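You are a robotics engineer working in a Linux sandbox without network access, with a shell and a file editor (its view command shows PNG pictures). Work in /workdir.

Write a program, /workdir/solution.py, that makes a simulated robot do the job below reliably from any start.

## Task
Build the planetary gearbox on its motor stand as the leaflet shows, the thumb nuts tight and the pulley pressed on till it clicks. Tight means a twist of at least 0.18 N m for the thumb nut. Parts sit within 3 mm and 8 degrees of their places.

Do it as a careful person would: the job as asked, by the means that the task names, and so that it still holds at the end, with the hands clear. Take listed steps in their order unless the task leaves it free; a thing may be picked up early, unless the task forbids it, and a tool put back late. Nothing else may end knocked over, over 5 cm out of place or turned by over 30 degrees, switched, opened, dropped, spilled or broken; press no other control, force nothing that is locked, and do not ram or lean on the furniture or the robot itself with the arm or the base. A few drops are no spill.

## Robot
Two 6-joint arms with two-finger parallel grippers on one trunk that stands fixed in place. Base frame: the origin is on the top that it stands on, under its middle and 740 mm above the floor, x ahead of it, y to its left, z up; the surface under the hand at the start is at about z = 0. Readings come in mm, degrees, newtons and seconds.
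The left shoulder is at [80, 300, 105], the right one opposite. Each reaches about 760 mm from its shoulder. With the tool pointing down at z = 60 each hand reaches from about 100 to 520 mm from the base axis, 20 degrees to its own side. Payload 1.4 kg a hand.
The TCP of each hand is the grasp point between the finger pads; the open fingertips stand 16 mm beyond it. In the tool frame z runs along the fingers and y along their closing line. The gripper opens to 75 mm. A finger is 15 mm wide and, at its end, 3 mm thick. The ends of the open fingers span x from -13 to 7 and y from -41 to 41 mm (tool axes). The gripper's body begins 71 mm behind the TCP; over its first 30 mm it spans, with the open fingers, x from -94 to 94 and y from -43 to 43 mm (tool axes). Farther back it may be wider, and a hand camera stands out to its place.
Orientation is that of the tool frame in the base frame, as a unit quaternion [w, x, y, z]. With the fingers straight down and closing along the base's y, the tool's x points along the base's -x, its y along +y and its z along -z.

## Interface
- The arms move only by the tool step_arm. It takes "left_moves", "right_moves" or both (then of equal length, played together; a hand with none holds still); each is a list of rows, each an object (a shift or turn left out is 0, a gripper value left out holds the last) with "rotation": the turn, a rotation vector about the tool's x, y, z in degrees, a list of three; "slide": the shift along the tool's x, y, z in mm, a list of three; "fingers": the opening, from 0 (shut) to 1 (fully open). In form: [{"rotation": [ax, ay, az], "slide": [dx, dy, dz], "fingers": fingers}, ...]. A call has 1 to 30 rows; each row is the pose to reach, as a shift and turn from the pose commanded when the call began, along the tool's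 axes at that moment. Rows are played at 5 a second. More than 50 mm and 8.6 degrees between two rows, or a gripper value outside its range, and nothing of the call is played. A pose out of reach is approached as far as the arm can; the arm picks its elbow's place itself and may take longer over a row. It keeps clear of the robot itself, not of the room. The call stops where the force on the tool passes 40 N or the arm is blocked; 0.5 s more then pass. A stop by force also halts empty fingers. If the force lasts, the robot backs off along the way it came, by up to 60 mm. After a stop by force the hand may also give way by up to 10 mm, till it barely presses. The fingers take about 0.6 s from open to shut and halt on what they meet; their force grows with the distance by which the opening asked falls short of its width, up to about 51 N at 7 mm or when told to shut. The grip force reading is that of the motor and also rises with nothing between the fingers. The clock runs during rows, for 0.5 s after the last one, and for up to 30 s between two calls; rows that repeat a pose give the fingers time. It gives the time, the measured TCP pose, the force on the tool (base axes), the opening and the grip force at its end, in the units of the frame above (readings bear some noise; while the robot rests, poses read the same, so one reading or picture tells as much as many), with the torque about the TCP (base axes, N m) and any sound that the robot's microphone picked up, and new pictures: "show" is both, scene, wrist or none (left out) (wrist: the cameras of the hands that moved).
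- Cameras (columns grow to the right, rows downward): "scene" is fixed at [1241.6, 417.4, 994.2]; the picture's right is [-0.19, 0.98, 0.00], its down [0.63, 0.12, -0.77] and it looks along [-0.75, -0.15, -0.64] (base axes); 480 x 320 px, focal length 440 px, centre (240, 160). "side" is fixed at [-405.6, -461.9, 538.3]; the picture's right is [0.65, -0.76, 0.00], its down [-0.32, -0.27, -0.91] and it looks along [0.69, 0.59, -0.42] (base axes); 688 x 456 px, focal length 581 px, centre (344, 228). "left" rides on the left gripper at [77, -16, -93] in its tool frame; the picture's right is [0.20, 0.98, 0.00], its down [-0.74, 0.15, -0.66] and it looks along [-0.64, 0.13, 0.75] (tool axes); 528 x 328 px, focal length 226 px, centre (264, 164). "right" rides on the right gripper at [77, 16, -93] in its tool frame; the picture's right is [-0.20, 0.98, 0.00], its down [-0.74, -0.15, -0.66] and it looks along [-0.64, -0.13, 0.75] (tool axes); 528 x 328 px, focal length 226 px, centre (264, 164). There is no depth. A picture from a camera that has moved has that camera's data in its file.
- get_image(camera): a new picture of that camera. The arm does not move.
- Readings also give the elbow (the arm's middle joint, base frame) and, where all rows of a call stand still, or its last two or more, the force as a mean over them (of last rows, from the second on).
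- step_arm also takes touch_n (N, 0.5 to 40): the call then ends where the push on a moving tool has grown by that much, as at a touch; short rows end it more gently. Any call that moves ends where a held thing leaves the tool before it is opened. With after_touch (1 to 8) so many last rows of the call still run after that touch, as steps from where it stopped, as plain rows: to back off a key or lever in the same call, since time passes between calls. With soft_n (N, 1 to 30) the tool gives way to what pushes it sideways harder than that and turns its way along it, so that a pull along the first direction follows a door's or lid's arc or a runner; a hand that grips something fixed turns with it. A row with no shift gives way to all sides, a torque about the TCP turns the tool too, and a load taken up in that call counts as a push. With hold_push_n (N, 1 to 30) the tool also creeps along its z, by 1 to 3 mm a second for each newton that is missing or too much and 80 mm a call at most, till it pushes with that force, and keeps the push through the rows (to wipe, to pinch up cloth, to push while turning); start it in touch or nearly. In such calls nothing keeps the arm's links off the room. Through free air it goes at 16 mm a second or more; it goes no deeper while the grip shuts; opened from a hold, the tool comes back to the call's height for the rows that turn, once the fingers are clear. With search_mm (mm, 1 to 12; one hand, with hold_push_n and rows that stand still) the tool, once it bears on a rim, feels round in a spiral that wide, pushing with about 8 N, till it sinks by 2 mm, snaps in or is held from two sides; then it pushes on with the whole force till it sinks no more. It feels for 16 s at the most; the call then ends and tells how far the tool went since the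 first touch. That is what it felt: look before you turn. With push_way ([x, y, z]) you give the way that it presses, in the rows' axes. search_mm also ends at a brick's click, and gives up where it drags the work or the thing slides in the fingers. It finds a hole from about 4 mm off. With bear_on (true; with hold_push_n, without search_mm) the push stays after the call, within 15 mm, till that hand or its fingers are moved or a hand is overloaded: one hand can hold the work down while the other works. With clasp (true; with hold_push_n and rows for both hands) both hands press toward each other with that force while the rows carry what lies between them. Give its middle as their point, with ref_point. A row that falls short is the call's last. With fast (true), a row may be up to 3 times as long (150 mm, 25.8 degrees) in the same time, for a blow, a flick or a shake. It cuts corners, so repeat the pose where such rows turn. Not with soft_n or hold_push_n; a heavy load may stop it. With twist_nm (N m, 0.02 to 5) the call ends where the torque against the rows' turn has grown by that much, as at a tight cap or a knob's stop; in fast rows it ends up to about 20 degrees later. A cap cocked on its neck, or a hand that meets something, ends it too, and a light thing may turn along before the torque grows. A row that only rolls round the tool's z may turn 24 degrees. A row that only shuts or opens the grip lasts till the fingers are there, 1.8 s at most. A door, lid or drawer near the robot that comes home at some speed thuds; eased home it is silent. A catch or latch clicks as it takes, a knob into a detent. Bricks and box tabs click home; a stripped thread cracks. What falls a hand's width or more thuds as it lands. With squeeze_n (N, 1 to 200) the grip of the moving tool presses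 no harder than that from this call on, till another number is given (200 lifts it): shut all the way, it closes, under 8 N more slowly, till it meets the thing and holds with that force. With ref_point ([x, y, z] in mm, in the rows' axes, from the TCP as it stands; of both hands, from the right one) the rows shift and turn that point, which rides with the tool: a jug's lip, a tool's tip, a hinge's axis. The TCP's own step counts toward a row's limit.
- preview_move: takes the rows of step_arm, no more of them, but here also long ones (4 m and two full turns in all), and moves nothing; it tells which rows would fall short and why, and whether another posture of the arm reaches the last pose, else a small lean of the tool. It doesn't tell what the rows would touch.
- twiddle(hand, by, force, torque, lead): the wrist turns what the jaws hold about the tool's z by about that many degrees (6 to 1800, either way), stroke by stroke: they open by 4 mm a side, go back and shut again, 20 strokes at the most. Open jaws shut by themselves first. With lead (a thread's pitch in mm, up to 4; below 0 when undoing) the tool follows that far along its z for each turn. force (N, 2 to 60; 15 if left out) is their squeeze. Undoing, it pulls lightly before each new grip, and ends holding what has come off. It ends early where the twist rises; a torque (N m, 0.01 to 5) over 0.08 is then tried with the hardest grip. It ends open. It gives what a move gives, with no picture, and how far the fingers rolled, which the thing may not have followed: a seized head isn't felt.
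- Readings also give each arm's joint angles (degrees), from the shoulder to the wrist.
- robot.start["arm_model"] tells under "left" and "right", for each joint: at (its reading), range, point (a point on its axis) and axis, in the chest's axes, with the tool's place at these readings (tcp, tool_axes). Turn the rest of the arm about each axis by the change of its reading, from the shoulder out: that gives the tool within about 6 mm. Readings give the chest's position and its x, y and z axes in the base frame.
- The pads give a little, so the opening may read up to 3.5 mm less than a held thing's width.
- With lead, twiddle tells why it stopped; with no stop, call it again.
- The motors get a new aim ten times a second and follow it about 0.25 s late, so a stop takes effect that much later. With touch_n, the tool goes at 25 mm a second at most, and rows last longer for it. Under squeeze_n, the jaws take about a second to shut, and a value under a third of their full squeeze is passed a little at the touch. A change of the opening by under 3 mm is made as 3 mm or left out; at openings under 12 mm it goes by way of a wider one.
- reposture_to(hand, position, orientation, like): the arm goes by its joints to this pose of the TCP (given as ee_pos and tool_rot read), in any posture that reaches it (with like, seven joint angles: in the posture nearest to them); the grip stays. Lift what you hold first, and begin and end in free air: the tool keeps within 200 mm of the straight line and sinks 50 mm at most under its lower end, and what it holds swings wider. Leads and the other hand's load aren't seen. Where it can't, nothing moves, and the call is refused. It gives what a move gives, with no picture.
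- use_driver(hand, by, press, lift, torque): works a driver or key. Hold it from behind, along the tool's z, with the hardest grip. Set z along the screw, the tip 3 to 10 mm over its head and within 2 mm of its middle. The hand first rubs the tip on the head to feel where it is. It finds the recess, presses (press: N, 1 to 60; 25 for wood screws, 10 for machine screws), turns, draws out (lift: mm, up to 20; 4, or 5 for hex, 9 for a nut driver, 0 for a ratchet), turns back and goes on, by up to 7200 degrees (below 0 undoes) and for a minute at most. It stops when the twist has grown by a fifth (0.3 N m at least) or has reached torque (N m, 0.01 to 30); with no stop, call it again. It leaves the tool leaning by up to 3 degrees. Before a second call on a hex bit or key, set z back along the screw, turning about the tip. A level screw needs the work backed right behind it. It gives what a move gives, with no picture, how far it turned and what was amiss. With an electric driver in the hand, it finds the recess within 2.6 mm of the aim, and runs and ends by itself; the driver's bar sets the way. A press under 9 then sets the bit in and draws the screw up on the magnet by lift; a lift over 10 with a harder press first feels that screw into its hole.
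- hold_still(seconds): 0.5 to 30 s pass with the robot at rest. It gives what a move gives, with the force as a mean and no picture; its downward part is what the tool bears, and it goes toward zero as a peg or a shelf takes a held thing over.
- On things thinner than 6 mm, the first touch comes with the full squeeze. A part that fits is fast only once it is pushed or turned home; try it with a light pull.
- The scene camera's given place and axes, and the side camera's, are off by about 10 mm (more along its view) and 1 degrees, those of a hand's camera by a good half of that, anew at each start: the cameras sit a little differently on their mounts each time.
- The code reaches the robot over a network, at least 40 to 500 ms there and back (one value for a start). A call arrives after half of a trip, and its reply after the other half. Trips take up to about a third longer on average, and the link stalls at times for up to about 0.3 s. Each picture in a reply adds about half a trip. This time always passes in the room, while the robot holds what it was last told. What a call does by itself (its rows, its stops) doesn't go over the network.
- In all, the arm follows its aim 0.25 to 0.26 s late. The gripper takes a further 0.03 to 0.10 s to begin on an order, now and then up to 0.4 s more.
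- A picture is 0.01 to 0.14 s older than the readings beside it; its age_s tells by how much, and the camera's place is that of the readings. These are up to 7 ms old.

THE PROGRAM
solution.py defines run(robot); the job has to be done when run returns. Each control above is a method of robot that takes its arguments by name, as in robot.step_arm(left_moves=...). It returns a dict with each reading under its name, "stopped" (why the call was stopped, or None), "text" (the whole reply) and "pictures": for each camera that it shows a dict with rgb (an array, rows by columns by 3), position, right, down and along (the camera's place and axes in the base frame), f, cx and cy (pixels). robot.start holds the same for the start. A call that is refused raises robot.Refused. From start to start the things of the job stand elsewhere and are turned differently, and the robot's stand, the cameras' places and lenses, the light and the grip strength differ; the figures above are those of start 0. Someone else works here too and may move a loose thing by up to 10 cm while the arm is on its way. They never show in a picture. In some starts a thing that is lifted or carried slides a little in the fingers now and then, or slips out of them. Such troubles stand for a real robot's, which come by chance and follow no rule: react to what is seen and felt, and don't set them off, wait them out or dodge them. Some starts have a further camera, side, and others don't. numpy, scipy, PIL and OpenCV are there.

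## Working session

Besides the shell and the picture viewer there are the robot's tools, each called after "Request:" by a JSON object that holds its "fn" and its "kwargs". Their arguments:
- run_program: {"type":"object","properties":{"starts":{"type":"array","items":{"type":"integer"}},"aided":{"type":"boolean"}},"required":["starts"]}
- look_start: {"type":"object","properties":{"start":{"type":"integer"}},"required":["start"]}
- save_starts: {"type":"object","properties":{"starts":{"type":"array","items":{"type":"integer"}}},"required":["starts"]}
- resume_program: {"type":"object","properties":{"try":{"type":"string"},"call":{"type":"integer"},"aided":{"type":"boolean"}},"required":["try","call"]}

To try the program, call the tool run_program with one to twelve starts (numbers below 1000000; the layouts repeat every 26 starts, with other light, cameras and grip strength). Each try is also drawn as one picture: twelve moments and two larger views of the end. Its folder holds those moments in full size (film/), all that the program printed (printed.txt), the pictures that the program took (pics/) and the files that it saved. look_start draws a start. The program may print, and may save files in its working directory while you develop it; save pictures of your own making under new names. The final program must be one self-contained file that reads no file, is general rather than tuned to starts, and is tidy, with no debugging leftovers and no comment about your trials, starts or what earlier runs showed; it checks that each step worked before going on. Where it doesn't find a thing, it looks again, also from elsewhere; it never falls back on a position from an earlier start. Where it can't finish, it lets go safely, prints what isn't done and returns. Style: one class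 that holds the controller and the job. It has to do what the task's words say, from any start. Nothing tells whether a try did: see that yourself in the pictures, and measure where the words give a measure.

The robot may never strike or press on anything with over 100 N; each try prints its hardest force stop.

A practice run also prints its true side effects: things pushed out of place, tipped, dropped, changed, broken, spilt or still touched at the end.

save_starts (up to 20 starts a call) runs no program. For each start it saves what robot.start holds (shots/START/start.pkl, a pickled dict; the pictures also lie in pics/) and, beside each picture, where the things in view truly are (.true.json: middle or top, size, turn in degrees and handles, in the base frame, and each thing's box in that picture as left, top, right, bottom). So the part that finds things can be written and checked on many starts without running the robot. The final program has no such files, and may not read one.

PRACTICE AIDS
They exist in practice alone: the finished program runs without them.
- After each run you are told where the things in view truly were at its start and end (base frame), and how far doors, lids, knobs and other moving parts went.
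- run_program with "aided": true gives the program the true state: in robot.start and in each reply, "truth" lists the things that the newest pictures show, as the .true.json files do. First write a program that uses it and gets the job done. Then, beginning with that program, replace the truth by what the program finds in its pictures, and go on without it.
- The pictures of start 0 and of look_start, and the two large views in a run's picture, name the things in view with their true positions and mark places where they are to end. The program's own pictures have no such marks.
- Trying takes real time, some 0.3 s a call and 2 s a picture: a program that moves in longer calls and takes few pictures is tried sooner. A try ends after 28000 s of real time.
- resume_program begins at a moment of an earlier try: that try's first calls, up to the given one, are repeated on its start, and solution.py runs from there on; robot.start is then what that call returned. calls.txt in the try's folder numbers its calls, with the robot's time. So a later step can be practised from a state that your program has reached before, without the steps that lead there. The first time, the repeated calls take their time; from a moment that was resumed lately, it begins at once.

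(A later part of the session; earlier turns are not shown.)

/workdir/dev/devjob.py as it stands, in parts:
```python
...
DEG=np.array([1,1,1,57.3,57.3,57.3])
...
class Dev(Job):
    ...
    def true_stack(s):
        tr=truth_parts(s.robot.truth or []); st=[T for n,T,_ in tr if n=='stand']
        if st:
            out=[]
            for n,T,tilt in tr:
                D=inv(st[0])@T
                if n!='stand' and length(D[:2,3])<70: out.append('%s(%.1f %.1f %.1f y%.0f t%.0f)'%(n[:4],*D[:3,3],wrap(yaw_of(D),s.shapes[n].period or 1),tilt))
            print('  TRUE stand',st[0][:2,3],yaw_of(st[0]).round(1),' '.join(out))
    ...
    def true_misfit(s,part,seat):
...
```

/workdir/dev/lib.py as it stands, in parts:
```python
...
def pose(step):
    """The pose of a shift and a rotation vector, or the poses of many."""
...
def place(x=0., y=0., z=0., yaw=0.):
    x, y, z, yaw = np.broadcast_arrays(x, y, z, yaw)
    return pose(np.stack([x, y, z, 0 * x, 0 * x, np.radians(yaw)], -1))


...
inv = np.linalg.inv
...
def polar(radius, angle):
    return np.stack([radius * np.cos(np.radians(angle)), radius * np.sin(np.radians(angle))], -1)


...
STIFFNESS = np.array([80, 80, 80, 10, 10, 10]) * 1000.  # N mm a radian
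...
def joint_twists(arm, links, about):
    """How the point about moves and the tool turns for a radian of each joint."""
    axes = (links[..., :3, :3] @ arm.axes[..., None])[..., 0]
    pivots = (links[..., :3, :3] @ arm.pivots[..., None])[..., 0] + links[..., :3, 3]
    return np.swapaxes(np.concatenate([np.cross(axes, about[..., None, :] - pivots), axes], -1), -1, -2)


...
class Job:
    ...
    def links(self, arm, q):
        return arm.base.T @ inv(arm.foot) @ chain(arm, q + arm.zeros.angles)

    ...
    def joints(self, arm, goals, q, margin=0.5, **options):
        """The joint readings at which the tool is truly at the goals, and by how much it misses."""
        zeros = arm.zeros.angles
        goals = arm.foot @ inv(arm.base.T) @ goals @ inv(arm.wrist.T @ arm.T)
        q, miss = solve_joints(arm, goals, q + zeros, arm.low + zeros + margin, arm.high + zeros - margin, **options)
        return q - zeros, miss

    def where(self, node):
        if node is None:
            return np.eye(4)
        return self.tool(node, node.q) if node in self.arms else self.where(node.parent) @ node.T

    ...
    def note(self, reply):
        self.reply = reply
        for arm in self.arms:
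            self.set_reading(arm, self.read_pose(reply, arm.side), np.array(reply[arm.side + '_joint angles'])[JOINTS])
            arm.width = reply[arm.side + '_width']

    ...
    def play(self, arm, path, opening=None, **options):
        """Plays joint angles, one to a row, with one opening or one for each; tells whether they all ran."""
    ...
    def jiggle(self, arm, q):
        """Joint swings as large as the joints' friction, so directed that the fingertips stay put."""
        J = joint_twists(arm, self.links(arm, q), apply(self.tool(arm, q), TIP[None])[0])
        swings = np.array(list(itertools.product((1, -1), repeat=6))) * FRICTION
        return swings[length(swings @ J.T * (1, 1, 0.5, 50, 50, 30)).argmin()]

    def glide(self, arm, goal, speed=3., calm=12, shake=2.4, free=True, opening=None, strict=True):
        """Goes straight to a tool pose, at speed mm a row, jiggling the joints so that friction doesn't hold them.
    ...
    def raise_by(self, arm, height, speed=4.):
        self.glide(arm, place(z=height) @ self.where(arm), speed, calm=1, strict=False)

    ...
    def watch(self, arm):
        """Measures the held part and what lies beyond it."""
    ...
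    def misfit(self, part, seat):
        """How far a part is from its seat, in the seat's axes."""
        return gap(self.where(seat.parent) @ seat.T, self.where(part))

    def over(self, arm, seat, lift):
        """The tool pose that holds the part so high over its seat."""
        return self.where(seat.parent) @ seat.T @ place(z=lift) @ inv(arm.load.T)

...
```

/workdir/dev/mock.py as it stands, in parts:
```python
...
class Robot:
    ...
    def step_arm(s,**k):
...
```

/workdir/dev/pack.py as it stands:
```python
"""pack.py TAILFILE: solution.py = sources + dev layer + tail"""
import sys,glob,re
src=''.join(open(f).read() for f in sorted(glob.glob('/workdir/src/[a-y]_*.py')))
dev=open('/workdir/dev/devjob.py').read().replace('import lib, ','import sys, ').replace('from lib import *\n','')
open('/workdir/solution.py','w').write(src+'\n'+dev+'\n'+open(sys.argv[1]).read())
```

```bash
cd /workdir && sed -n 3,62p runs/032_start8/printed.txt | cut -c1-150; echo; sed -n 3,40p runs/032_start16/printed.txt | cut -c1-150;  echo; grep -A50 "^== 13" runs/032_start24/printed.txt | cut -c1-150
```

```text
  grasp carrier right at [536. -21.] cost 10.5 tilt 30 direct True q [ 32.  50.  54.  51. 100.  22.]
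    #60 down [-0.57  0.5   0.6   0.09 -0.3   0.22] 
    width 60.4 inhand [-0.85 -0.11 -0.42 -0.06  0.22 -0.03]
    #68 line up [-0.41 -1.21  5.91 -0.26  0.09 -0.18] true [-0.04 -0.5   5.   -0.  ]
    #70 line up [ 1.41  0.98  7.59  0.09  0.01 -0.08] true [ 1.32  1.27  7.   -0.  ]
    #72 line up [-0.69  0.46  7.06  0.16  0.08 -0.02] true [-0.83  0.67  6.   -0.  ]
    #74 line up [-0.21  0.06  6.85  0.12 -0.06  0.25] true [ 0.15  0.48  6.   -0.  ]
    #75 sink -1.2 [ 2.21 -2.98  5.13 -0.53 -1.03 -0.09] 
    #76 wriggle [ 2.87 -3.23  5.23 -1.15 -1.11 -0.62] 
    #77 wriggle [ 3.66 -3.79  5.3  -1.26 -1.03 -0.48] 
    #78 seen [ 4.41 -3.41  5.79 -1.28 -1.14 -0.45] true [ 4.68 -2.31  4.   -1.  ]
    #80 line up [-0.41 -0.11  7.51  0.05 -0.02  0.08] true [-0.83  0.67  7.   -0.  ]
    #82 line up [-0.44 -0.43  7.3   0.   -0.04 -0.16] true [-1.02 -0.31  7.   -0.  ]
    #84 line up [0.17 0.37 7.9  0.18 0.01 0.17] true [ 0.15  0.48  7.   -0.  ]
    #85 sink -0.5 [ 1.85 -2.38  5.44 -0.82 -0.94 -0.1 ] 
    #86 wriggle [ 2.45 -2.28  5.47 -0.94 -0.78 -0.84] 
    #87 wriggle [ 2.48 -3.82  5.65 -1.46 -0.86 -0.47] 
    #88 seen [ 3.05 -3.65  5.98 -1.48 -0.99 -0.42] true [ 2.52 -3.04  4.   -0.  ]
    #90 line up [-1.2  -0.61  7.61 -0.18  0.22 -0.25] true [-2.   -0.12  7.   -0.  ]
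    #92 line up [ 0.13 -0.56  7.49 -0.04  0.02 -0.05] true [-0.04 -0.5   7.   -0.  ]
    #94 line up [-0.31  0.3   6.52  0.03  0.04  0.1 ] true [-0.83  0.67  6.   -0.  ]
    #95 sink -1.5 [ 2.15 -2.25  5.53 -0.83 -0.93 -0.04] 
    #96 wriggle [ 2.73 -3.22  5.67 -1.03 -1.1  -0.6 ] 
    #97 wriggle [ 3.21 -3.51  5.7  -1.28 -1.24 -0.94] 
    #98 seen [ 3.61 -3.22  5.86 -1.23 -1.25 -0.84] true [ 3.7  -2.12  4.   -1.  ]
  TRUE stand [235.93 -15.42] 161.0 carr(0.0 -4.3 60.0 y59 t2)
== fail1 call 98 t=295 real 216 cpu 29
Step 1: the carrier does not go into its seat.
    #104 line up [-0.45 -0.11  7.56 -0.07  0.09 -0.09] true [-0.83  0.67  7.   -0.  ]
    #106 line up [ 0.24  0.35  7.42  0.13 -0.07  0.03] true [ 0.34  1.46  7.   -0.  ]
    #107 sink -0.6 [ 2.98 -1.81  5.61 -0.67 -0.79 -0.02] 
    #108 wriggle [ 3.1  -2.59  5.71 -1.01 -1.04 -0.36] 
    #109 wriggle [ 2.64 -2.99  5.35 -0.93 -0.88 -0.61] 
    #110 seen [ 3.02 -2.81  5.68 -0.98 -0.95 -0.61] true [ 2.71 -1.93  4.   -1.  ]
    #112 line up [-0.81  0.13  7.37  0.03  0.09 -0.15] true [-0.83  0.67  7.   -0.  ]
    #114 line up [ 0.35  0.04  7.47  0.04  0.15 -0.2 ] true [ 0.15  0.48  7.   -0.  ]
    #115 sink -0.5 [ 2.93 -1.89  5.5  -0.77 -0.96  0.02] 
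    #116 wriggle [ 3.01 -2.56  5.63 -1.12 -1.03 -0.26] 
    #117 wriggle [ 3.1  -2.55  5.61 -1.16 -1.03 -0.1 ] 
    #118 seen [ 2.98 -3.    5.77 -1.18 -1.05 -0.22] true [ 2.71 -2.06  4.   -0.  ]
    #120 line up [0.18 0.37 7.1  0.04 0.06 0.08] true [ 0.15  0.48  6.   -0.  ]
    #122 line up [-0.21  0.19  6.99  0.11  0.02  0.07] true [-0.83  0.67  6.   -0.  ]
    #123 sink -1.0 [ 2.67 -2.41  5.41 -0.78 -0.96  0.02] 
    #124 wriggle [ 2.54 -2.5   5.42 -0.9  -1.12 -0.19] 
    #125 wriggle [ 3.31 -3.1   5.38 -1.22 -1.03 -0.55] 
    #126 seen [ 3.68 -2.56  5.68 -1.16 -1.09 -0.44] true [ 3.69 -2.25  4.   -0.  ]
  TRUE stand [235.93 -15.42] 161.0 carr(-0.1 -4.3 60.0 y60 t2)
== fail2 call 126 t=392 real 316 cpu 32
Step 1: the carrier does not go into its seat.
  grasp carrier right at [-191. -320.] cost 3.1 tilt 0 direct True q [169. -10. 131.  60.  88.  94.]
    width 60.4 inhand [-0.09 -0.04  0.47  0.17  0.09 -0.68]
    #151 line up [ 0.72 -0.83  5.54 -0.13 -0.26  0.33] true [ 1.39 -0.33  5.    0.  ]
    #153 line up [-0.95 -0.52  6.72 -0.23  0.18 -0.27] true [-0.02 -0.43  6.    0.  ]
    #155 line up [ 1.05  0.06  7.62 -0.01 -0.14  0.17] true [ 1.39 -0.33  7.    0.  ]
    #157 line up [ 0.27 -0.    7.55 -0.08  0.02  0.1 ] true [ 1.39 -0.33  7.    0.  ]
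    #158 sink -0.5 [-0.   -0.1   0.84 -0.23 -0.06 -0.16] 
    #159 sink -3.0 [-0.38 -0.33  0.63 -0.05  0.48 -0.07] 
    #160 seen [-0.42  0.21  0.59 -0.05  0.51 -0.04] true [ 0.64  0.32 -0.    0.  ]
    #164 free [-0.47  0.34  0.62  0.13  0.74 -0.09] true [ 0.64  0.32 -0.    0.  ]
  TRUE stand [235.93 -15.42] 161.0 carr(0.0 0.7 56.0 y-60 t0)

  grasp carrier left at [356. 498.] cost 1.0 tilt 0 direct True q [-40.  28.  88.  66.  93.  53.]
    width 61.0 inhand [ 0.07 -0.39  0.49  0.24 -0.34  0.87]
    #68 line up [ 0.03 -0.46  5.7  -0.3   0.01  0.13] true [-0.03 -0.53  5.    1.  ]
    #70 line up [-0.43 -0.31  7.48 -0.1  -0.01 -0.24] true [ 0.09 -0.59  7.    0.  ]
    #72 line up [ 0.99  0.11  6.05  0.27 -0.29 -0.04] true [ 1.03 -0.25  5.    0.  ]
    #74 line up [-0.05 -0.26  7.84 -0.2   0.08 -0.08] true [ 0.09 -0.59  7.    0.  ]
    #75 sink -0.5 [-1.64  0.06  5.82 -0.35  0.98 -0.1 ] 
    #76 wriggle [-2.49 -1.31  5.7  -0.5   1.16 -0.36] 
    #77 wriggle [-1.74 -1.47  5.47 -0.26  1.06 -0.36] 
    #78 seen [-2.05 -2.05  5.61 -0.32  1.16 -0.2 ] true [-1.45 -2.22  4.    0.  ]
    #80 line up [ 0.76  0.6   7.43 -0.12 -0.11 -0.17] true [0.68 0.69 6.   0.  ]
    #82 line up [-0.83  0.56  7.64 -0.04  0.17  0.03] true [-0.26  0.35  7.    0.  ]
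    #84 line up [-0.67 -0.5   8.48  0.09  0.23  0.1 ] true [-0.85 -0.94  8.    0.  ]
    #86 line up [-0.67 -0.06  7.85 -0.11  0.12 -0.04] true [ 0.09 -0.59  7.    0.  ]
    #88 line up [-0.08  0.09  7.27 -0.14 -0.04 -0.17] true [ 0.09 -0.59  7.    0.  ]
    #89 sink -0.7 [-1.56 -0.68  5.57 -0.21  0.94 -0.19] 
    #90 wriggle [-1.78 -1.83  5.41 -0.12  1.02 -0.45] 
    #91 wriggle [-1.   -0.98  5.61 -0.03  1.08 -0.35] 
    #92 seen [-1.16 -1.51  5.66 -0.11  1.11 -0.29] true [-0.51 -1.88  4.    0.  ]
    #94 line up [ 1.3  -0.5   6.14 -0.04 -0.36  0.07] true [ 1.25 -1.13  5.    1.  ]
    #96 line up [ 0.41  1.35  7.86  0.23  0.06 -0.06] true [0.68 0.69 7.   0.  ]
    #98 line up [-0.95  0.23  8.88  0.01  0.32 -0.08] true [-0.26  0.35  8.    0.  ]
    #100 line up [ 1.25 -0.2   7.53  0.03 -0.24  0.21] true [ 1.25 -1.13  7.    1.  ]
    #102 line up [-0.63  0.1   7.6   0.09  0.1  -0.18] true [-0.26  0.35  6.    0.  ]
    #103 sink -0.5 [-1.96 -1.1   5.38 -0.39  0.87  0.03] 
    #104 wriggle [-2.09 -1.55  5.5  -0.33  0.8  -0.55] 
    #105 wriggle [-1.78 -0.84  5.72 -0.06  1.01 -0.6 ] 
    #106 seen [-1.79 -1.25  5.75 -0.13  1.11 -0.53] true [-1.79 -1.28  4.    0.  ]
  TRUE stand [421.13 136.59] -20.0 carr(1.8 1.3 60.0 y60 t1)
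== fail1 call 106 t=276 real 213 cpu 30
Step 1: the carrier does not go into its seat.
    #112 line up [ 0.55 -0.62  8.23 -0.13 -0.01  0.04] true [ 1.25 -1.13  7.    1.  ]
    #114 line up [-0.91  1.04  6.95  0.16  0.1  -0.17] true [-0.6   1.29  6.    0.  ]
    #116 line up [ 0.93  0.8   6.92 -0.03 -0.19  0.02] true [ 0.91 -0.19  6.    1.  ]
    #118 line up [-0.49 -0.22  7.15 -0.08  0.02  0.03] true [-0.03 -0.53  6.    1.  ]
    #119 sink -0.9 [-2.6  -1.74  5.89 -0.22  1.09  0.  ] 
    #120 wriggle [-2.53 -1.65  5.83 -0.29  1.18 -0.36] 
    #121 wriggle [-2.24 -1.58  5.92 -0.22  1.1  -0.62] 

== 13 call 399 t=857 real 1930 cpu 77
  grasp cover right at [ 550. -197.] cost 8.4 tilt 30 direct True q [ 15.  38.  77.  42. 107.  31.]
    #407 down [-0.11  0.31  0.35  0.27 -0.4   0.09] 
    width 40.8 inhand [ 0.18 -0.22 -0.03  0.26  0.16 -0.  ]
   look 144 BAD ['planet 0.28 c1.00 s0 e0.3 x1.5']
   look 145 BAD ['planet 0.17 c1.00 s2 e0.3 x1.6']
    #415 line up [-0.58  1.09 15.16  0.21  0.29 -0.05] true [-0.42  1.12 15.   -0.  ]
   look 146 BAD ['planet 0.27 c1.00 s2 e0.3 x1.6']
    #417 line up [ 0.58  1.44 20.05  0.19 -0.15 -0.13] true [ 0.58  1.09 20.   -0.  ]
   look 147 BAD ['planet 0.28 c1.00 s1 e0.3 x1.6']
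    #419 line up [ 1.06  0.25 22.27 -0.02 -0.24  0.31] true [ 0.51 -0.91 21.    0.  ]
   look 148 BAD ['planet 0.18 c1.00 s1 e0.3 x1.6']
    #421 line up [-0.98  0.46 15.33  0.39  0.28 -0.1 ] true [-0.45  0.12 15.   -0.  ]
   look 149 BAD ['planet 0.25 c1.00 s1 e0.3 x1.6']
    #423 line up [ 0.21  0.03 19.33 -0.08 -0.02 -0.04] true [ 0.51 -0.91 19.   -0.  ]
    #424 sink 11.3 [-0.21  0.03 13.71 -0.19 -0.05  0.04] 
    #425 sink 5.7 [-0.05  0.26  8.55 -0.17 -0.09 -0.06] 
    #426 wriggle [-0.79 -0.28  6.03  0.11  0.23 -0.38] 
    #427 sink -2.0 [-0.31 -0.31  2.26 -0.44 -0.09  0.03] 
    #428 wriggle [ 0.06  0.53  1.44 -0.25 -0.16 -0.08] 
    #429 wriggle [ 0.28  0.73  1.54 -0.21 -0.18 -0.24] 
    #430 seen [-0.25  0.48  1.58 -0.26 -0.08 -0.41] true [-0.45  0.12  1.   -0.  ]
   look 151 BAD ['planet 0.32 c1.00 s2 e0.3 x1.6']
    #432 line up [ 1.18  0.22 19.62 -0.06  0.    0.  ] true [ 1.55  0.05 19.   -0.  ]
   look 152 BAD ['planet 0.30 c1.00 s1 e0.4 x1.5']
    #434 line up [-0.86  0.19 22.11 -0.13  0.04 -0.01] true [-0.45  0.12 21.   -0.  ]
   look 153 BAD ['planet 0.28 c1.00 s1 e0.3 x1.6']
    #436 line up [ 0.69  0.11 18.    0.31  0.08  0.08] true [ 0.51 -0.91 17.   -0.  ]
   look 154 BAD ['planet 0.28 c1.00 s4 e0.3 x1.5']
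    #438 line up [ 0.01  0.09 23.15 -0.43 -0.08 -0.03] true [-0.49 -0.88 23.   -0.  ]
    #439 sink 12.0 [ 0.5  -0.68 18.77 -0.63 -0.64 -0.2 ] 
    #440 wriggle [ 1.08 -3.   17.83 -0.82 -0.69 -0.51] 
    #441 wriggle [-0.05 -2.52 20.53 -1.02 -0.48 -0.76] 
   look 155 BAD ['planet 0.26 c1.00 s3 e0.3 x1.6']
    #442 seen [-0.09 -2.07 20.46 -0.52  0.23 -1.01] true [ 0.54 -2.97 20.   -1.  ]
   look 156 BAD ['planet 0.26 c1.00 s2 e0.3 x1.6']
    #444 line up [ 0.34 -0.44 19.47  0.19 -0.03 -0.17] true [ 0.51 -0.91 19.    0.  ]
   look 157 BAD ['planet 0.32 c1.00 s4 e0.3 x1.6']
    #446 line up [-0.41 -0.87 21.9  -0.4  -0.29 -0.06] true [-0.52 -1.88 21.   -0.  ]
   look 158 BAD ['planet 0.22 c1.00 s1 e0.4 x1.6']
    #448 line up [-0.65 -0.16 17.29  0.25  0.29  0.15] true [-0.58 -0.82 17.    1.  ]
   look 159 BAD ['planet 0.30 c1.00 s4 e0.3 x1.6']
    #450 line up [ 0.41  0.39 19.15  0.14 -0.06  0.08] true [ 0.51 -0.91 19.   -0.  ]
    #451 sink 11.1 [ 1.23 -1.14 17.35 -0.62 -0.88  0.04] 
    #452 wriggle [ 0.97 -0.53 17.59 -0.58 -0.58 -0.33] 
    #453 wriggle [ 0.65 -1.95 17.24 -0.81 -0.48 -0.94] 
   look 160 BAD ['planet 0.25 c1.00 s3 e0.3 x1.6']
    #454 seen [ 0.18 -2.36 17.59 -0.48  0.24 -1.08] true [ 0.54 -2.97 17.   -1.  ]
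  TRUE stand [412.37  76.51] 92.0 carr(-0.1 -0.2 56.0 y59 t0) sun(-0.5 0.4 61.0 y-5 t0) plan(14.6 -27.2 84.0 y-13 t0) plan(13.6 -26.1 61.0 y-13 t0) pl
== fail1 call 454 t=1011 real 2729 cpu 85
Step 14: the cover does not go into its seat.
```

```bash
cd /workdir && grep -l search_mm runs/*/calls.txt runs/*/printed.txt dev/*.py 2>/dev/null | head; head -c 900 runs/032_start8/calls.txt; echo; sed -n 72,78p runs/032_start8/calls.txt | cut -c1-300; ls runs/032_start8 | head -50; grep -c . runs/032_start8/calls.txt
```

```text
1 4.7 s step_arm
2 5.2 s get_image
3 9.2 s step_arm
4 9.8 s get_image
5 13.0 s step_arm
6 13.6 s get_image
7 17.7 s step_arm
8 18.2 s get_image
9 23.5 s step_arm
10 27.8 s step_arm
11 28.3 s get_image
12 32.2 s step_arm
13 32.8 s get_image
14 36.5 s step_arm
15 39.6 s step_arm
16 40.1 s get_image
17 46.0 s step_arm
18 46.5 s get_image
19 49.7 s step_arm
20 50.2 s get_image
21 53.6 s step_arm
22 54.2 s get_image
23 58.1 s step_arm
24 61.5 s step_arm
25 62.1 s get_image
26 66.8 s step_arm
27 71.1 s step_arm
28 71.6 s get_image
29 81.5 s step_arm
30 82.7 s step_arm
31 83.3 s get_image
32 86.6 s step_arm
33 91.7 s step_arm
34 92.2 s get_image
35 96.2 s step_arm
36 96.7 s get_image
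37 101.7 s step_arm
38 109.0 s step_arm
39 109.6 s get_image
40 112.8 s step_arm
41 113.4 s get_image
42 117.1 s step_arm
43 117.6 s get_image
44 122.1 s step_arm
45 130.8 s step_arm
46 134.1 s step_arm
47 134.7 s 
72 202.7 s get_image
73 207.3 s step_arm
74 207.8 s get_image
75 211.8 s step_arm
76 218.9 s step_arm
77 226.0 s step_arm
78 226.4 s get_image
calls.txt
ck_01.pkl
ck_02.pkl
ck_03.pkl
ck_04.pkl
ck_05.pkl
ck_06.pkl
ck_07.pkl
ck_08.pkl
ck_09.pkl
ck_10.pkl
ck_end.pkl
ck_fail1.pkl
ck_fail2.pkl
ck_fail3.pkl
ck_fail4.pkl
ck_fail5.pkl
ck_fail6.pkl
ck_fail7.pkl
ck_fail8.pkl
ck_survey.pkl
film
film.png
look
pics
printed.txt
solution.py
504
```

```bash
cd /workdir && cat > dev/tail_seek.py <<'EOF'
def spiral(j,arm,seat,force,radius,wobble,shake=1.8,turns=3.3,follow=0.):
    part=arm.load; h=j.misfit(part,seat)[2]
    phase=np.linspace(0,1,30); size=np.minimum(0.3+phase*1.0,5*(1-phase)); a0=j.random.uniform(0,360); ang=360*turns*phase+a0
    d=polar(size,ang); w=np.radians(wobble)*np.minimum(1,np.minimum(6*phase,5*(1-phase)))[:,None]*polar(1,ang+90)
    steps=np.c_[radius*d,np.full(30,h),w,0*phase]
    goals=j.where(seat.parent)@seat.T@pose(steps)@inv(part.T)
    path=j.joints(arm,goals,arm.q)[0]
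    J=joint_twists(arm,j.links(arm,arm.q),j.where(part)[:3,3]); push=np.degrees(-J[2]/STIFFNESS)
    swing=shake*np.minimum(1,5*(1-phase))*(-1)**np.arange(30)
    f=force*np.minimum(1,phase*8)
    j.play(arm,path+f[:,None]*push+swing[:,None]*j.jiggle(arm,arm.q))
    return j.misfit(part,seat)
def pecks(j,arm,seat,n=6):
    part=arm.load; h=j.misfit(part,seat)[2]; out=[]
    J=joint_twists(arm,j.links(arm,arm.q),j.where(part)[:3,3]); push=np.degrees(-J[2]/STIFFNESS)
    for k in range(n):
        q=j.joints(arm,j.over(arm,seat,h),arm.q)[0]
        f=np.array([-1,-1,-1,-0.8,-0.6,-0.4,-0.2,0,0.4,0.8,1.4,2,2.5,2.5]); sw=2.4*np.array([1,1,1,.9,.8,.7,.6,.5,.5,.5,.5,.5,.4,0])*(-1)**np.arange(14)
        j.play(arm,q+f[:,None]*push+sw[:,None]*j.jiggle(arm,arm.q)); m=j.misfit(part,seat); out.append((m[:3]).round(1))
        if m[2]<h-2: break
    print('     pecks',*out); return m
def builtin(j,arm,seat):
    part=arm.load; h=j.misfit(part,seat)[2]
    j.glide(arm,j.over(arm,seat,h+0.5),calm=6,free=False)
    way=(j.where(arm)[:3,:3].T@(0,0,-1.)).tolist()
    r=j.robot.step_arm(**{arm.side+'_moves':[{}]*3},hold_push_n=5,search_mm=3,push_way=way); j.note(r)
    print('     ',{k:v for k,v in r.items() if not k.startswith(('left_','right_','chest','text','pictures','truth'))}); m=j.misfit(part,seat)
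    if not hasattr(j,'told'): j.told=1; print(r['text'])
    j.note(j.robot.step_arm(**{arm.side+'_moves':[{}]})); print('      after a still row',j.misfit(part,seat)*DEG,j.reply[arm.side+'_ft_force'])
    arm.command=arm.read
    return m
def run(robot):
    st=int(os.getcwd().split('start')[-1]); j=Dev(robot,'/workdir/runs/032_start%d/ck_fail1.pkl'%st); j.note(robot.start)
    seat=j.seat_now; arm=[a for a in j.arms if a.load][0]; part=arm.load; res={}
    ways={'sp1.5':lambda:spiral(j,arm,seat,1.5,2.5,0),'sp3':lambda:spiral(j,arm,seat,3,4,0),'wob':lambda:spiral(j,arm,seat,2,2,2.5),'peck':lambda:pecks(j,arm,seat)}
    todo=[k for _ in range(5) for k in ways]+['built']*3; ways['built']=lambda:builtin(j,arm,seat)
    for name in todo:
        for _ in range(4):
            j.raise_by(arm,5); off=place(*polar(1.3,j.random.uniform(0,360)))
            j.glide(arm,j.over(arm,seat,seat.entry+3),calm=10); j.watch(arm); T=seat.T; seat.T=T@off
            j.glide(arm,j.over(arm,seat,seat.entry-2),speed=1.5,calm=6,free=False); m0=j.misfit(part,seat)
            if m0[2]>3.5: break
            seat.T=T; print('   went in at once')
        else: continue
        t0=j.robot.t; m=ways[name](); seat.T=T; ok=m[2]<m0[2]-2; res.setdefault(name,[]).append(int(ok))
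        print(name,'off',off[:2,3],'before',m0*DEG,'after',m*DEG,'OK' if ok else 'no','%.0f s'%(j.robot.t-t0),flush=True)
    print(res); j.true_stack()
EOF
python3 dev/pack.py dev/tail_seek.py
```

```text
(no output)
```

Request:
{"fn": "resume_program", "kwargs": {"try": "032_start8", "call": 98, "aided": true}}

```text
start 8: the program ran to its end; ended at 801 s after 150 calls; force stops 0; side effects: gb carrier0 is still touched; picture: runs/034_start8/film.png
truly, at the start (base frame, mm): gearbox motor stand middle [226.0, -12.0, 61.0], turned -19.0 degrees; planet carrier middle [550.0, -21.0, 12.0], turned 6.0 degrees; sun gear middle [30.0, 163.0, 7.0], turned 150.0 degrees; planet gear middle [-30.0, -293.0, 7.0], turned -41.0 degrees; planet gear middle [235.0, -137.0, 7.0], turned -82.0 degrees; planet gear middle [-92.0, -36.0, 7.0], turned -86.0 degrees; ring gear middle [398.0, -140.0, 12.0], turned 170.0 degrees; geared carrier plate middle [386.0, 175.0, 12.0], turned 44.0 degrees; planet carrier middle [651.0, -20.0, 12.0], turned -145.0 degrees; planet gear middle [140.0, 146.0, 7.0], turned 10.0 degrees; planet gear middle [-167.0, -20.0, 7.0], turned -83.0 degrees; planet gear middle [-266.0, -114.0, 7.0], turned 76.0 degrees; ring gear middle [391.0, 17.0, 12.0], turned -180.0 degrees; output plate middle [546.0, 196.0, 18.0], turned 126.0 degrees; gearbox cover middle [-32.0, -151.0, 7.0], turned -160.0 degrees; ball bearing middle [92.0, -120.0, 5.0], turned -148.0 degrees
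truly, at the end (base frame, mm): gearbox motor stand middle [225.0, -13.0, 61.0], turned -19.0 degrees; planet carrier middle [234.0, -6.0, 72.0], turned 100.0 degrees; sun gear middle [30.0, 163.0, 7.0], turned 150.0 degrees; planet gear middle [-30.0, -293.0, 7.0], turned -41.0 degrees; planet gear middle [235.0, -137.0, 7.0], turned -82.0 degrees; planet gear middle [-92.0, -36.0, 7.0], turned -86.0 degrees; ring gear middle [398.0, -140.0, 12.0], turned 170.0 degrees; geared carrier plate middle [386.0, 175.0, 12.0], turned 44.0 degrees; planet carrier middle [651.0, -20.0, 12.0], turned -145.0 degrees; planet gear middle [140.0, 146.0, 7.0], turned 10.0 degrees; planet gear middle [-167.0, -20.0, 7.0], turned -83.0 degrees; planet gear middle [-266.0, -114.0, 7.0], turned 76.0 degrees; ring gear middle [391.0, 17.0, 12.0], turned -180.0 degrees; output plate middle [546.0, 196.0, 18.0], turned 126.0 degrees; gearbox cover middle [-32.0, -151.0, 7.0], turned -160.0 degrees; ball bearing middle [92.0, -120.0, 5.0], turned -148.0 degrees
7  0.16] no 23 s
   #225 t=721 step_arm {'the right tool went since the first touch': [-0.5, 0.2, -3.7]}
      {'stopped': None, 'time_s': 721.0, "right joints allow a turn about the tool's z of": [180.0, -70.0], 'the right tool went since the first touch': [-0.5, 0.2, -3.7]}
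time_s: 721.0
left_ee_pos: [213.4, 300.4, 172.2]
left_tool_rot: [0.098, 0.001, 0.995, -0.001]
left_ft_force: [-0.2, 0.5, 0.2]
left_mean force: [0.07, -0.01, -0.04]
left_moment: [0.05, 0.01, -0.02]
left_width: 14.0
left_grip_force: 0.1
left_joint angles: [-0.3, -25.0, 0.0, 112.2, 81.7, 89.8, -0.3]
left_elbow: [-32.1, 300.0, 344.1]
right_ee_pos: [239.8, -40.6, 83.9]
right_tool_rot: [-0.12, 0.759, -0.614, -0.179]
right_ft_force: [3.1, -2.7, 9.1]
right_mean force: [0.77, -2.19, 7.53]
right_moment: [-0.08, 0.33, 0.05]
right_width: 60.4
right_grip_force: 58.3
right_joint angles: [50.3, 3.1, 0.0, 110.7, 51.9, 69.3, -49.2]
right_elbow: [82.0, -274.0, 369.0]
right joints allow a turn about the tool's z of: [180.0, -70.0]
the right tool went since the first touch: [-0.5, 0.2, -3.7]
chest position: [0.2, -0.2, 105.0]
chest axes: [[1.0, 0.0, 0.0001], [0.0, 1.0, 0.0], [-0.0001, 0.0, 1.0]]
      after a still row [ 1.84  0.13  1.46 -1.33 -0.63 -0.86] [3.3, -3.4, 7.0]
built off [-0.57  1.17] before [ 2.   -1.24  5.44 -0.54 -0.63  0.08] after [ 1.94  0.11  1.46 -1.33 -0.64 -0.86] OK 22 s
   went in at once
   went in at once
   #240 t=769 step_arm {'the right tool went since the first touch': [0.4, 0.1, 0.2]}
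      {'stopped': None, 'time_s': 768.8, "right joints allow a turn about the tool's z of": [180.0, -60.0], 'the right tool went since the first touch': [0.4, 0.1, 0.2]}
      after a still row [ 3.95 -1.64  6.1  -1.67 -4.2   0.42] [0.3, 1.7, 9.5]
built off [-1.01  0.82] before [ 3.52  1.    5.36 -0.14 -0.44  0.23] after [ 3.95 -1.64  6.1  -1.67 -4.2   0.42] no 22 s
   #247 t=799 step_arm {'the right tool went since the first touch': [-0.1, 0.4, 0.6]}
      {'stopped': None, 'time_s': 799.4, "right joints allow a turn about the tool's z of": [180.0, -70.0], 'the right tool went since the first touch': [-0.1, 0.4, 0.6]}
      after a still row [ 3.03  1.52  5.18 -0.34  1.54 -1.03] [-2.0, -2.3, 6.6]
built off [ 1.   -0.83] before [ 2.    0.69  5.44 -0.09 -0.69 -0.02] after [ 2.93  1.54  5.29 -0.34  1.54 -1.02] no 21 s
{'sp1.5': [1, 1, 1, 0, 0], 'sp3': [0, 0, 1, 0, 1], 'wob': [0, 0, 1, 0, 0], 'peck': [1, 0, 1, 0, 0], 'built': [1, 0, 0]}
  TRUE stand [234.93 -16.42] 161.0 carr(0.6 -3.0 59.0 y59 t2)
```

```bash
cd /workdir && grep -v "^left_\|^right_\|^chest" runs/034_start8/printed.txt | cut -c1-250 | head -70
```

```text
sp1.5 off [-1.02 -0.81] before [ 1.75 -2.4   5.56 -0.59 -0.6  -0.22] after [-0.07  1.01  3.07  0.33  0.07  0.03] OK 7 s
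sp3 off [-1.25 -0.35] before [ 1.39 -2.78  5.42 -0.55 -0.65 -0.22] after [-0.11  0.88  4.75  0.66  0.08 -0.06] no 7 s
wob off [ 0.52 -1.19] before [ 1.56 -2.33  5.61 -0.49 -0.6  -0.15] after [-2.75  0.23  4.42  0.11  1.13 -0.31] no 7 s
     pecks [-1.3  0.8  4.6] [-0.7  0.7  4.6] [-0.3 -0.2  4.7] [-0.8  0.7  4.8] [-2.1  1.2  2.7]
peck off [ 0.81 -1.02] before [ 1.55 -0.58  5.34 -0.23 -0.45  0.04] after [-2.12  1.16  2.69  0.16  0.51  0.19] OK 19 s
sp1.5 off [1.27 0.27] before [ 1.35 -0.87  5.18 -0.56 -0.19 -0.03] after [-1.56  0.73  2.08 -0.01  0.18  0.28] OK 7 s
sp3 off [0.59 1.16] before [ 1.5  -1.88  5.29 -0.39 -0.4  -0.12] after [-1.28  1.73  4.95  0.37  0.29  0.06] no 7 s
wob off [-1.26 -0.33] before [ 2.54 -0.53  5.38 -0.36 -0.53  0.03] after [-2.68  1.94  4.59 -0.06  0.44 -0.16] no 7 s
     pecks [-1.2  0.2  4.8] [-1.5  0.2  4.6] [-1.5  0.5  4.8] [-0.8  0.7  4.7] [-1.3  0.4  4.7] [-0.8  1.1  5. ]
peck off [-1.15  0.61] before [ 1.39 -1.54  5.5  -0.28 -0.45 -0.12] after [-0.83  1.12  5.01  0.14  0.26  0.13] no 23 s
sp1.5 off [1.28 0.23] before [ 1.62 -1.06  5.57 -0.29 -0.52 -0.26] after [-2.4   0.73  0.96  0.67  1.06 -0.24] OK 7 s
sp3 off [-0.62 -1.14] before [ 1.89 -0.86  5.49 -0.43 -0.62 -0.29] after [-0.77  1.53  0.66  0.27  0.24  0.21] OK 7 s
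wob off [-0.97 -0.86] before [ 1.06 -1.39  5.34 -0.45 -0.49 -0.2 ] after [-0.02  1.33  1.73  0.14  0.18  0.02] OK 7 s
     pecks [-1.6 -0.5  4.9] [-1.9 -1.3  4.9] [-2.4  0.4  3. ]
peck off [ 1.3  -0.02] before [ 1.12 -1.84  5.4  -0.42 -0.55  0.05] after [-2.37  0.36  3.   -0.01  0.55  0.14] OK 12 s
sp1.5 off [ 1.29 -0.16] before [ 0.85 -2.    5.69 -0.65 -0.69  0.16] after [-0.96  2.67  5.45  0.37 -0.12  0.32] no 7 s
sp3 off [-0.76 -1.05] before [ 1.88 -1.33  5.31 -0.25 -0.4   0.04] after [-1.15  0.1   4.72  0.21  0.14  0.07] no 7 s
wob off [-1.    0.84] before [-0.39 -0.43  4.86 -0.39 -0.27  0.06] after [-2.2  -0.75  4.97 -0.33  0.78 -0.22] no 7 s
     pecks [-0.9 -0.6  5.3] [-0.4  0.8  5. ] [-1.6  0.1  5.1] [-1.2 -0.2  5.1] [-0.6  0.6  5.1] [-0.6 -0.   5. ]
peck off [-0.23 -1.28] before [ 1.67 -1.54  5.55 -0.22 -0.48  0.11] after [-0.61 -0.04  5.04  0.07  0.07  0.15] no 23 s
sp1.5 off [-1.28 -0.21] before [ 0.66 -1.77  5.57 -0.48 -0.46  0.06] after [-0.7   0.5   5.26  0.13  0.24  0.19] no 7 s
sp3 off [-1.29  0.12] before [ 1.71 -1.94  5.47 -0.52 -0.7   0.08] after [-0.96 -0.64  0.43  0.4   0.71  0.19] OK 7 s
wob off [ 1.19 -0.52] before [ 0.94 -1.57  5.48 -0.23 -0.52  0.11] after [-3.46  1.88  4.78  0.18  0.41  0.11] no 7 s
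     pecks [-1.2  0.9  5. ] [-1.7  0.9  5. ] [-2.9  0.1  5.1] [-1.4  0.6  4.8] [-2.6 -0.2  4.8] [-1.7  1.6  4.9]
peck off [-1.17 -0.56] before [ 1.38 -1.64  5.69 -0.6  -0.57 -0.06] after [-1.69  1.61  4.94  0.13  0.67  0.16] no 23 s
   #225 t=721 step_arm {'the right tool went since the first touch': [-0.5, 0.2, -3.7]}
      {'stopped': None, 'time_s': 721.0, "right joints allow a turn about the tool's z of": [180.0, -70.0], 'the right tool went since the first touch': [-0.5, 0.2, -3.7]}
time_s: 721.0
right joints allow a turn about the tool's z of: [180.0, -70.0]
the right tool went since the first touch: [-0.5, 0.2, -3.7]
      after a still row [ 1.84  0.13  1.46 -1.33 -0.63 -0.86] [3.3, -3.4, 7.0]
built off [-0.57  1.17] before [ 2.   -1.24  5.44 -0.54 -0.63  0.08] after [ 1.94  0.11  1.46 -1.33 -0.64 -0.86] OK 22 s
   went in at once
   went in at once
   #240 t=769 step_arm {'the right tool went since the first touch': [0.4, 0.1, 0.2]}
      {'stopped': None, 'time_s': 768.8, "right joints allow a turn about the tool's z of": [180.0, -60.0], 'the right tool went since the first touch': [0.4, 0.1, 0.2]}
      after a still row [ 3.95 -1.64  6.1  -1.67 -4.2   0.42] [0.3, 1.7, 9.5]
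built off [-1.01  0.82] before [ 3.52  1.    5.36 -0.14 -0.44  0.23] after [ 3.95 -1.64  6.1  -1.67 -4.2   0.42] no 22 s
   #247 t=799 step_arm {'the right tool went since the first touch': [-0.1, 0.4, 0.6]}
      {'stopped': None, 'time_s': 799.4, "right joints allow a turn about the tool's z of": [180.0, -70.0], 'the right tool went since the first touch': [-0.1, 0.4, 0.6]}
      after a still row [ 3.03  1.52  5.18 -0.34  1.54 -1.03] [-2.0, -2.3, 6.6]
built off [ 1.   -0.83] before [ 2.    0.69  5.44 -0.09 -0.69 -0.02] after [ 2.93  1.54  5.29 -0.34  1.54 -1.02] no 21 s
{'sp1.5': [1, 1, 1, 0, 0], 'sp3': [0, 0, 1, 0, 1], 'wob': [0, 0, 1, 0, 0], 'peck': [1, 0, 1, 0, 0], 'built': [1, 0, 0]}
  TRUE stand [234.93 -16.42] 161.0 carr(0.6 -3.0 59.0 y59 t2)
```

```bash
cd /workdir && cat > dev/tail_seek.py <<'EOF'
def work(j,arm,seat,steps,depth,shake):
    part=arm.load; n=len(steps); phase=np.linspace(0,1,n)
    path=j.joints(arm,j.where(seat.parent)@seat.T@pose(steps)@inv(part.T),arm.q)[0]
    J=joint_twists(arm,j.links(arm,arm.q),j.where(part)[:3,3]); push=-J[2]/STIFFNESS; push=np.degrees(push/-(J[2]@push))
    swing=shake*np.minimum(1,5*(1-phase))*(-1)**np.arange(n)
    j.play(arm,path+(depth*np.ones(n))[:,None]*push+swing[:,None]*j.jiggle(arm,arm.q))
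    return j.misfit(part,seat)
def spiral(j,arm,seat,h,n=4):
    centre=np.zeros(2); out=[]
    for k in range(n):
        phase=np.linspace(0,1,30); size=np.minimum(0.2+phase*1.0,5*(1-phase)); ang=360*3.3*phase+j.random.uniform(0,360)
        m=work(j,arm,seat,np.c_[centre+polar(2.2*size,ang),np.full(30,h),np.zeros((30,3))],4*np.minimum(1,phase*8),1.8); out.append(m[:3].round(1))
        if m[2]<h-2.5: break
        centre-=0.6*m[:2]
    print('     spirals',*out); return m
def sweep(j,arm,seat,h,tilt,weave,shake):
    a=j.random.uniform(0,360); k=np.arange(30)
    d=np.interp(k,(0,3,7,17,24,29),(1.5,2.5,2.5,-2.5,-2,0)); t=np.interp(k,(0,3,17,24),(tilt/2,tilt,tilt,0)); depth=np.interp(k,(2,7,17,24),(0,4,4,5)); w=weave*np.sin(k*1.2)*np.interp(k,(6,8,24,29),(0,1,1,0))
    return work(j,arm,seat,np.c_[polar(d,a)+polar(w,a+90),np.interp(k,(2,6),(h+2,h)),polar(np.radians(t),a+90),0*k],depth,shake)
def run(robot):
    st=int(os.getcwd().split('start')[-1]); j=Dev(robot,'/workdir/runs/032_start%d/ck_fail1.pkl'%st); j.note(robot.start)
    seat=j.seat_now; arm=[a for a in j.arms if a.load][0]; part=arm.load; res={}
    ways={'t3':lambda h:sweep(j,arm,seat,h,3,0,1.8),'t3w':lambda h:sweep(j,arm,seat,h,3,1.2,1.8),'t4.5':lambda h:sweep(j,arm,seat,h,4.5,0.8,1.2),'spiral':lambda h:spiral(j,arm,seat,h)}
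    for name in [k for _ in range(6) for k in ways]:
        for _ in range(4):
            j.raise_by(arm,5); off=place(*polar(1.0,j.random.uniform(0,360)))
            j.glide(arm,j.over(arm,seat,seat.entry+3),calm=10); j.watch(arm); T=seat.T; seat.T=T@off
            j.glide(arm,j.over(arm,seat,seat.entry-2),speed=1.5,calm=6,free=False); m0=j.misfit(part,seat)
            if m0[2]>3.5: break
            seat.T=T; print('   went in at once')
        else: continue
        t0=j.robot.t; m=ways[name](m0[2]-0.5); seat.T=T; ok=m[2]<m0[2]-3; res.setdefault(name,[]).append(int(ok))
        j.watch(arm)
        print(name,'off',off[:2,3],'before',m0*DEG,'after',m*DEG,'OK' if ok else 'no','%.0f s'%(j.robot.t-t0),'true',j.true_misfit(part,seat),flush=True)
    print(res); j.true_stack()
EOF
python3 dev/pack.py dev/tail_seek.py
```

```text
(no output)
```

Request:
{"fn": "resume_program", "kwargs": {"try": "032_start8", "call": 98, "aided": true}}

```text
start 8: the program ran to its end; ended at 734 s after 153 calls; force stops 0; side effects: gb carrier0 is still touched; picture: runs/035_start8/film.png
truly, at the start (base frame, mm): gearbox motor stand middle [226.0, -12.0, 61.0], turned -19.0 degrees; planet carrier middle [550.0, -21.0, 12.0], turned 6.0 degrees; sun gear middle [30.0, 163.0, 7.0], turned 150.0 degrees; planet gear middle [-30.0, -293.0, 7.0], turned -41.0 degrees; planet gear middle [235.0, -137.0, 7.0], turned -82.0 degrees; planet gear middle [-92.0, -36.0, 7.0], turned -86.0 degrees; ring gear middle [398.0, -140.0, 12.0], turned 170.0 degrees; geared carrier plate middle [386.0, 175.0, 12.0], turned 44.0 degrees; planet carrier middle [651.0, -20.0, 12.0], turned -145.0 degrees; planet gear middle [140.0, 146.0, 7.0], turned 10.0 degrees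; planet gear middle [-167.0, -20.0, 7.0], turned -83.0 degrees; planet gear middle [-266.0, -114.0, 7.0], turned 76.0 degrees; ring gear middle [391.0, 17.0, 12.0], turned -180.0 degrees; output plate middle [546.0, 196.0, 18.0], turned 126.0 degrees; gearbox cover middle [-32.0, -151.0, 7.0], turned -160.0 degrees; ball bearing middle [92.0, -120.0, 5.0], turned -148.0 degrees
truly, at the end (base frame, mm): gearbox motor stand middle [225.0, -13.0, 61.0], turned -19.0 degrees; planet carrier middle [234.0, -10.0, 68.0], turned 101.0 degrees; sun gear middle [30.0, 163.0, 7.0], turned 150.0 degrees; planet gear middle [-30.0, -293.0, 7.0], turned -41.0 degrees; planet gear middle [235.0, -137.0, 7.0], turned -82.0 degrees; planet gear middle [-92.0, -36.0, 7.0], turned -86.0 degrees; ring gear middle [398.0, -140.0, 12.0], turned 170.0 degrees; geared carrier plate middle [386.0, 175.0, 12.0], turned 44.0 degrees; planet carrier middle [651.0, -20.0, 12.0], turned -145.0 degrees; planet gear middle [140.0, 146.0, 7.0], turned 10.0 degrees; planet gear middle [-167.0, -20.0, 7.0], turned -83.0 degrees; planet gear middle [-266.0, -114.0, 7.0], turned 76.0 degrees; ring gear middle [391.0, 17.0, 12.0], turned -180.0 degrees; output plate middle [546.0, 196.0, 18.0], turned 126.0 degrees; gearbox cover middle [-32.0, -151.0, 7.0], turned -160.0 degrees; ball bearing middle [92.0, -120.0, 5.0], turned -148.0 degrees
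7  0.27 0.48 0.16] OK 7 s true [ 0.15  0.48 -0.   -0.  ]
t4.5 off [ 1.   -0.02] before [ 1.79 -0.95  5.33 -0.44 -0.46 -0.15] after [-1.58  0.55  1.9   0.11  0.81  0.06] OK 7 s true [ 0.15  0.48  1.   -0.  ]
     spirals [-0.5  1.4  2.4] [-0.3  1.4  1.9]
spiral off [-0.39 -0.92] before [ 1.14 -2.07  5.28 -0.55 -0.52  0.13] after [-0.31  1.36  1.87  0.1   0.16  0.12] OK 14 s true [ 0.15  0.48  1.   -0.  ]
t3 off [-0.77  0.64] before [ 0.78 -1.13  5.22 -0.51 -0.56  0.06] after [-0.74 -1.06  1.12  0.26 -0.04  0.19] OK 7 s true [ 0.15  0.48  1.   -0.  ]
   went in at once
t3w off [-0.99 -0.16] before [ 0.89 -2.8   5.35 -0.41 -0.43 -0.08] after [-0.38  0.26  1.38  0.43  0.5   0.21] OK 7 s true [ 0.15  0.48  1.   -0.  ]
t4.5 off [-1.    0.09] before [ 1.51 -1.43  5.24 -0.56 -0.51 -0.04] after [-0.24  0.41  1.4   0.08  0.45  0.35] OK 7 s true [ 0.15  0.48  1.   -0.  ]
     spirals [-2.4  0.2  1.7]
spiral off [ 0.92 -0.4 ] before [ 1.3  -0.21  5.32 -0.25 -0.52  0.15] after [-2.45  0.22  1.66  0.15  0.54 -0.12] OK 7 s true [ 0.15  0.48  1.   -0.  ]
   went in at once
t3 off [-0.44  0.9 ] before [ 1.2  -1.14  5.61 -0.47 -0.42  0.08] after [-0.83  0.1   4.72 -0.29  0.3  -0.07] no 7 s true [-1.02 -0.31  4.   -0.  ]
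t3w off [-0.52  0.85] before [ 1.26 -1.08  5.31 -0.33 -0.5   0.1 ] after [-0.33 -0.13  1.98  0.21  0.38 -0.14] OK 7 s true [-0.04 -0.5   1.   -0.  ]
t4.5 off [ 0.77 -0.64] before [ 1.64 -1.08  5.41 -0.4  -0.42 -0.06] after [-1.36  1.38  0.97  0.16  0.61  0.4 ] OK 7 s true [-0.04 -0.5  -0.   -0.  ]
     spirals [-0.4  0.8  1.4]
spiral off [-0.72 -0.7 ] before [ 1.52 -1.61  5.24 -0.18 -0.55 -0.03] after [-0.43  0.83  1.38  0.44  0.31  0.12] OK 7 s true [-0.04 -0.5   1.   -0.  ]
t3 off [ 0.5  -0.87] before [ 2.37 -0.56  5.44 -0.41 -0.34  0.11] after [-1.54  1.45  2.33 -0.05  0.31  0.18] OK 7 s true [-1.02 -0.31  2.   -0.  ]
t3w off [0.07 1.  ] before [ 1.58 -1.22  5.26 -0.54 -0.56  0.03] after [-0.98 -0.07  2.51 -0.37  0.24  0.31] no 7 s true [-1.02 -0.31  2.   -0.  ]
t4.5 off [0.93 0.36] before [ 0.77 -1.63  5.63 -0.43 -0.51 -0.  ] after [-2.29 -0.41  0.43  0.26  0.76 -0.37] OK 7 s true [-0.04 -0.5  -0.   -0.  ]
     spirals [-2.1 -0.9  1.3]
spiral off [0.59 0.81] before [ 0.58 -1.91  5.2  -0.46 -0.32 -0.15] after [-2.07 -0.91  1.26  0.02  0.57 -0.14] OK 7 s true [-1.02 -0.31  1.   -0.  ]
{'t3': [1, 1, 1, 1, 0, 1], 't3w': [1, 1, 1, 1, 1, 0], 't4.5': [0, 0, 1, 1, 1, 1], 'spiral': [1, 1, 1, 1, 1, 1]}
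  TRUE stand [234.93 -16.42] 161.0 carr(-0.8 0.7 57.0 y60 t0)
```

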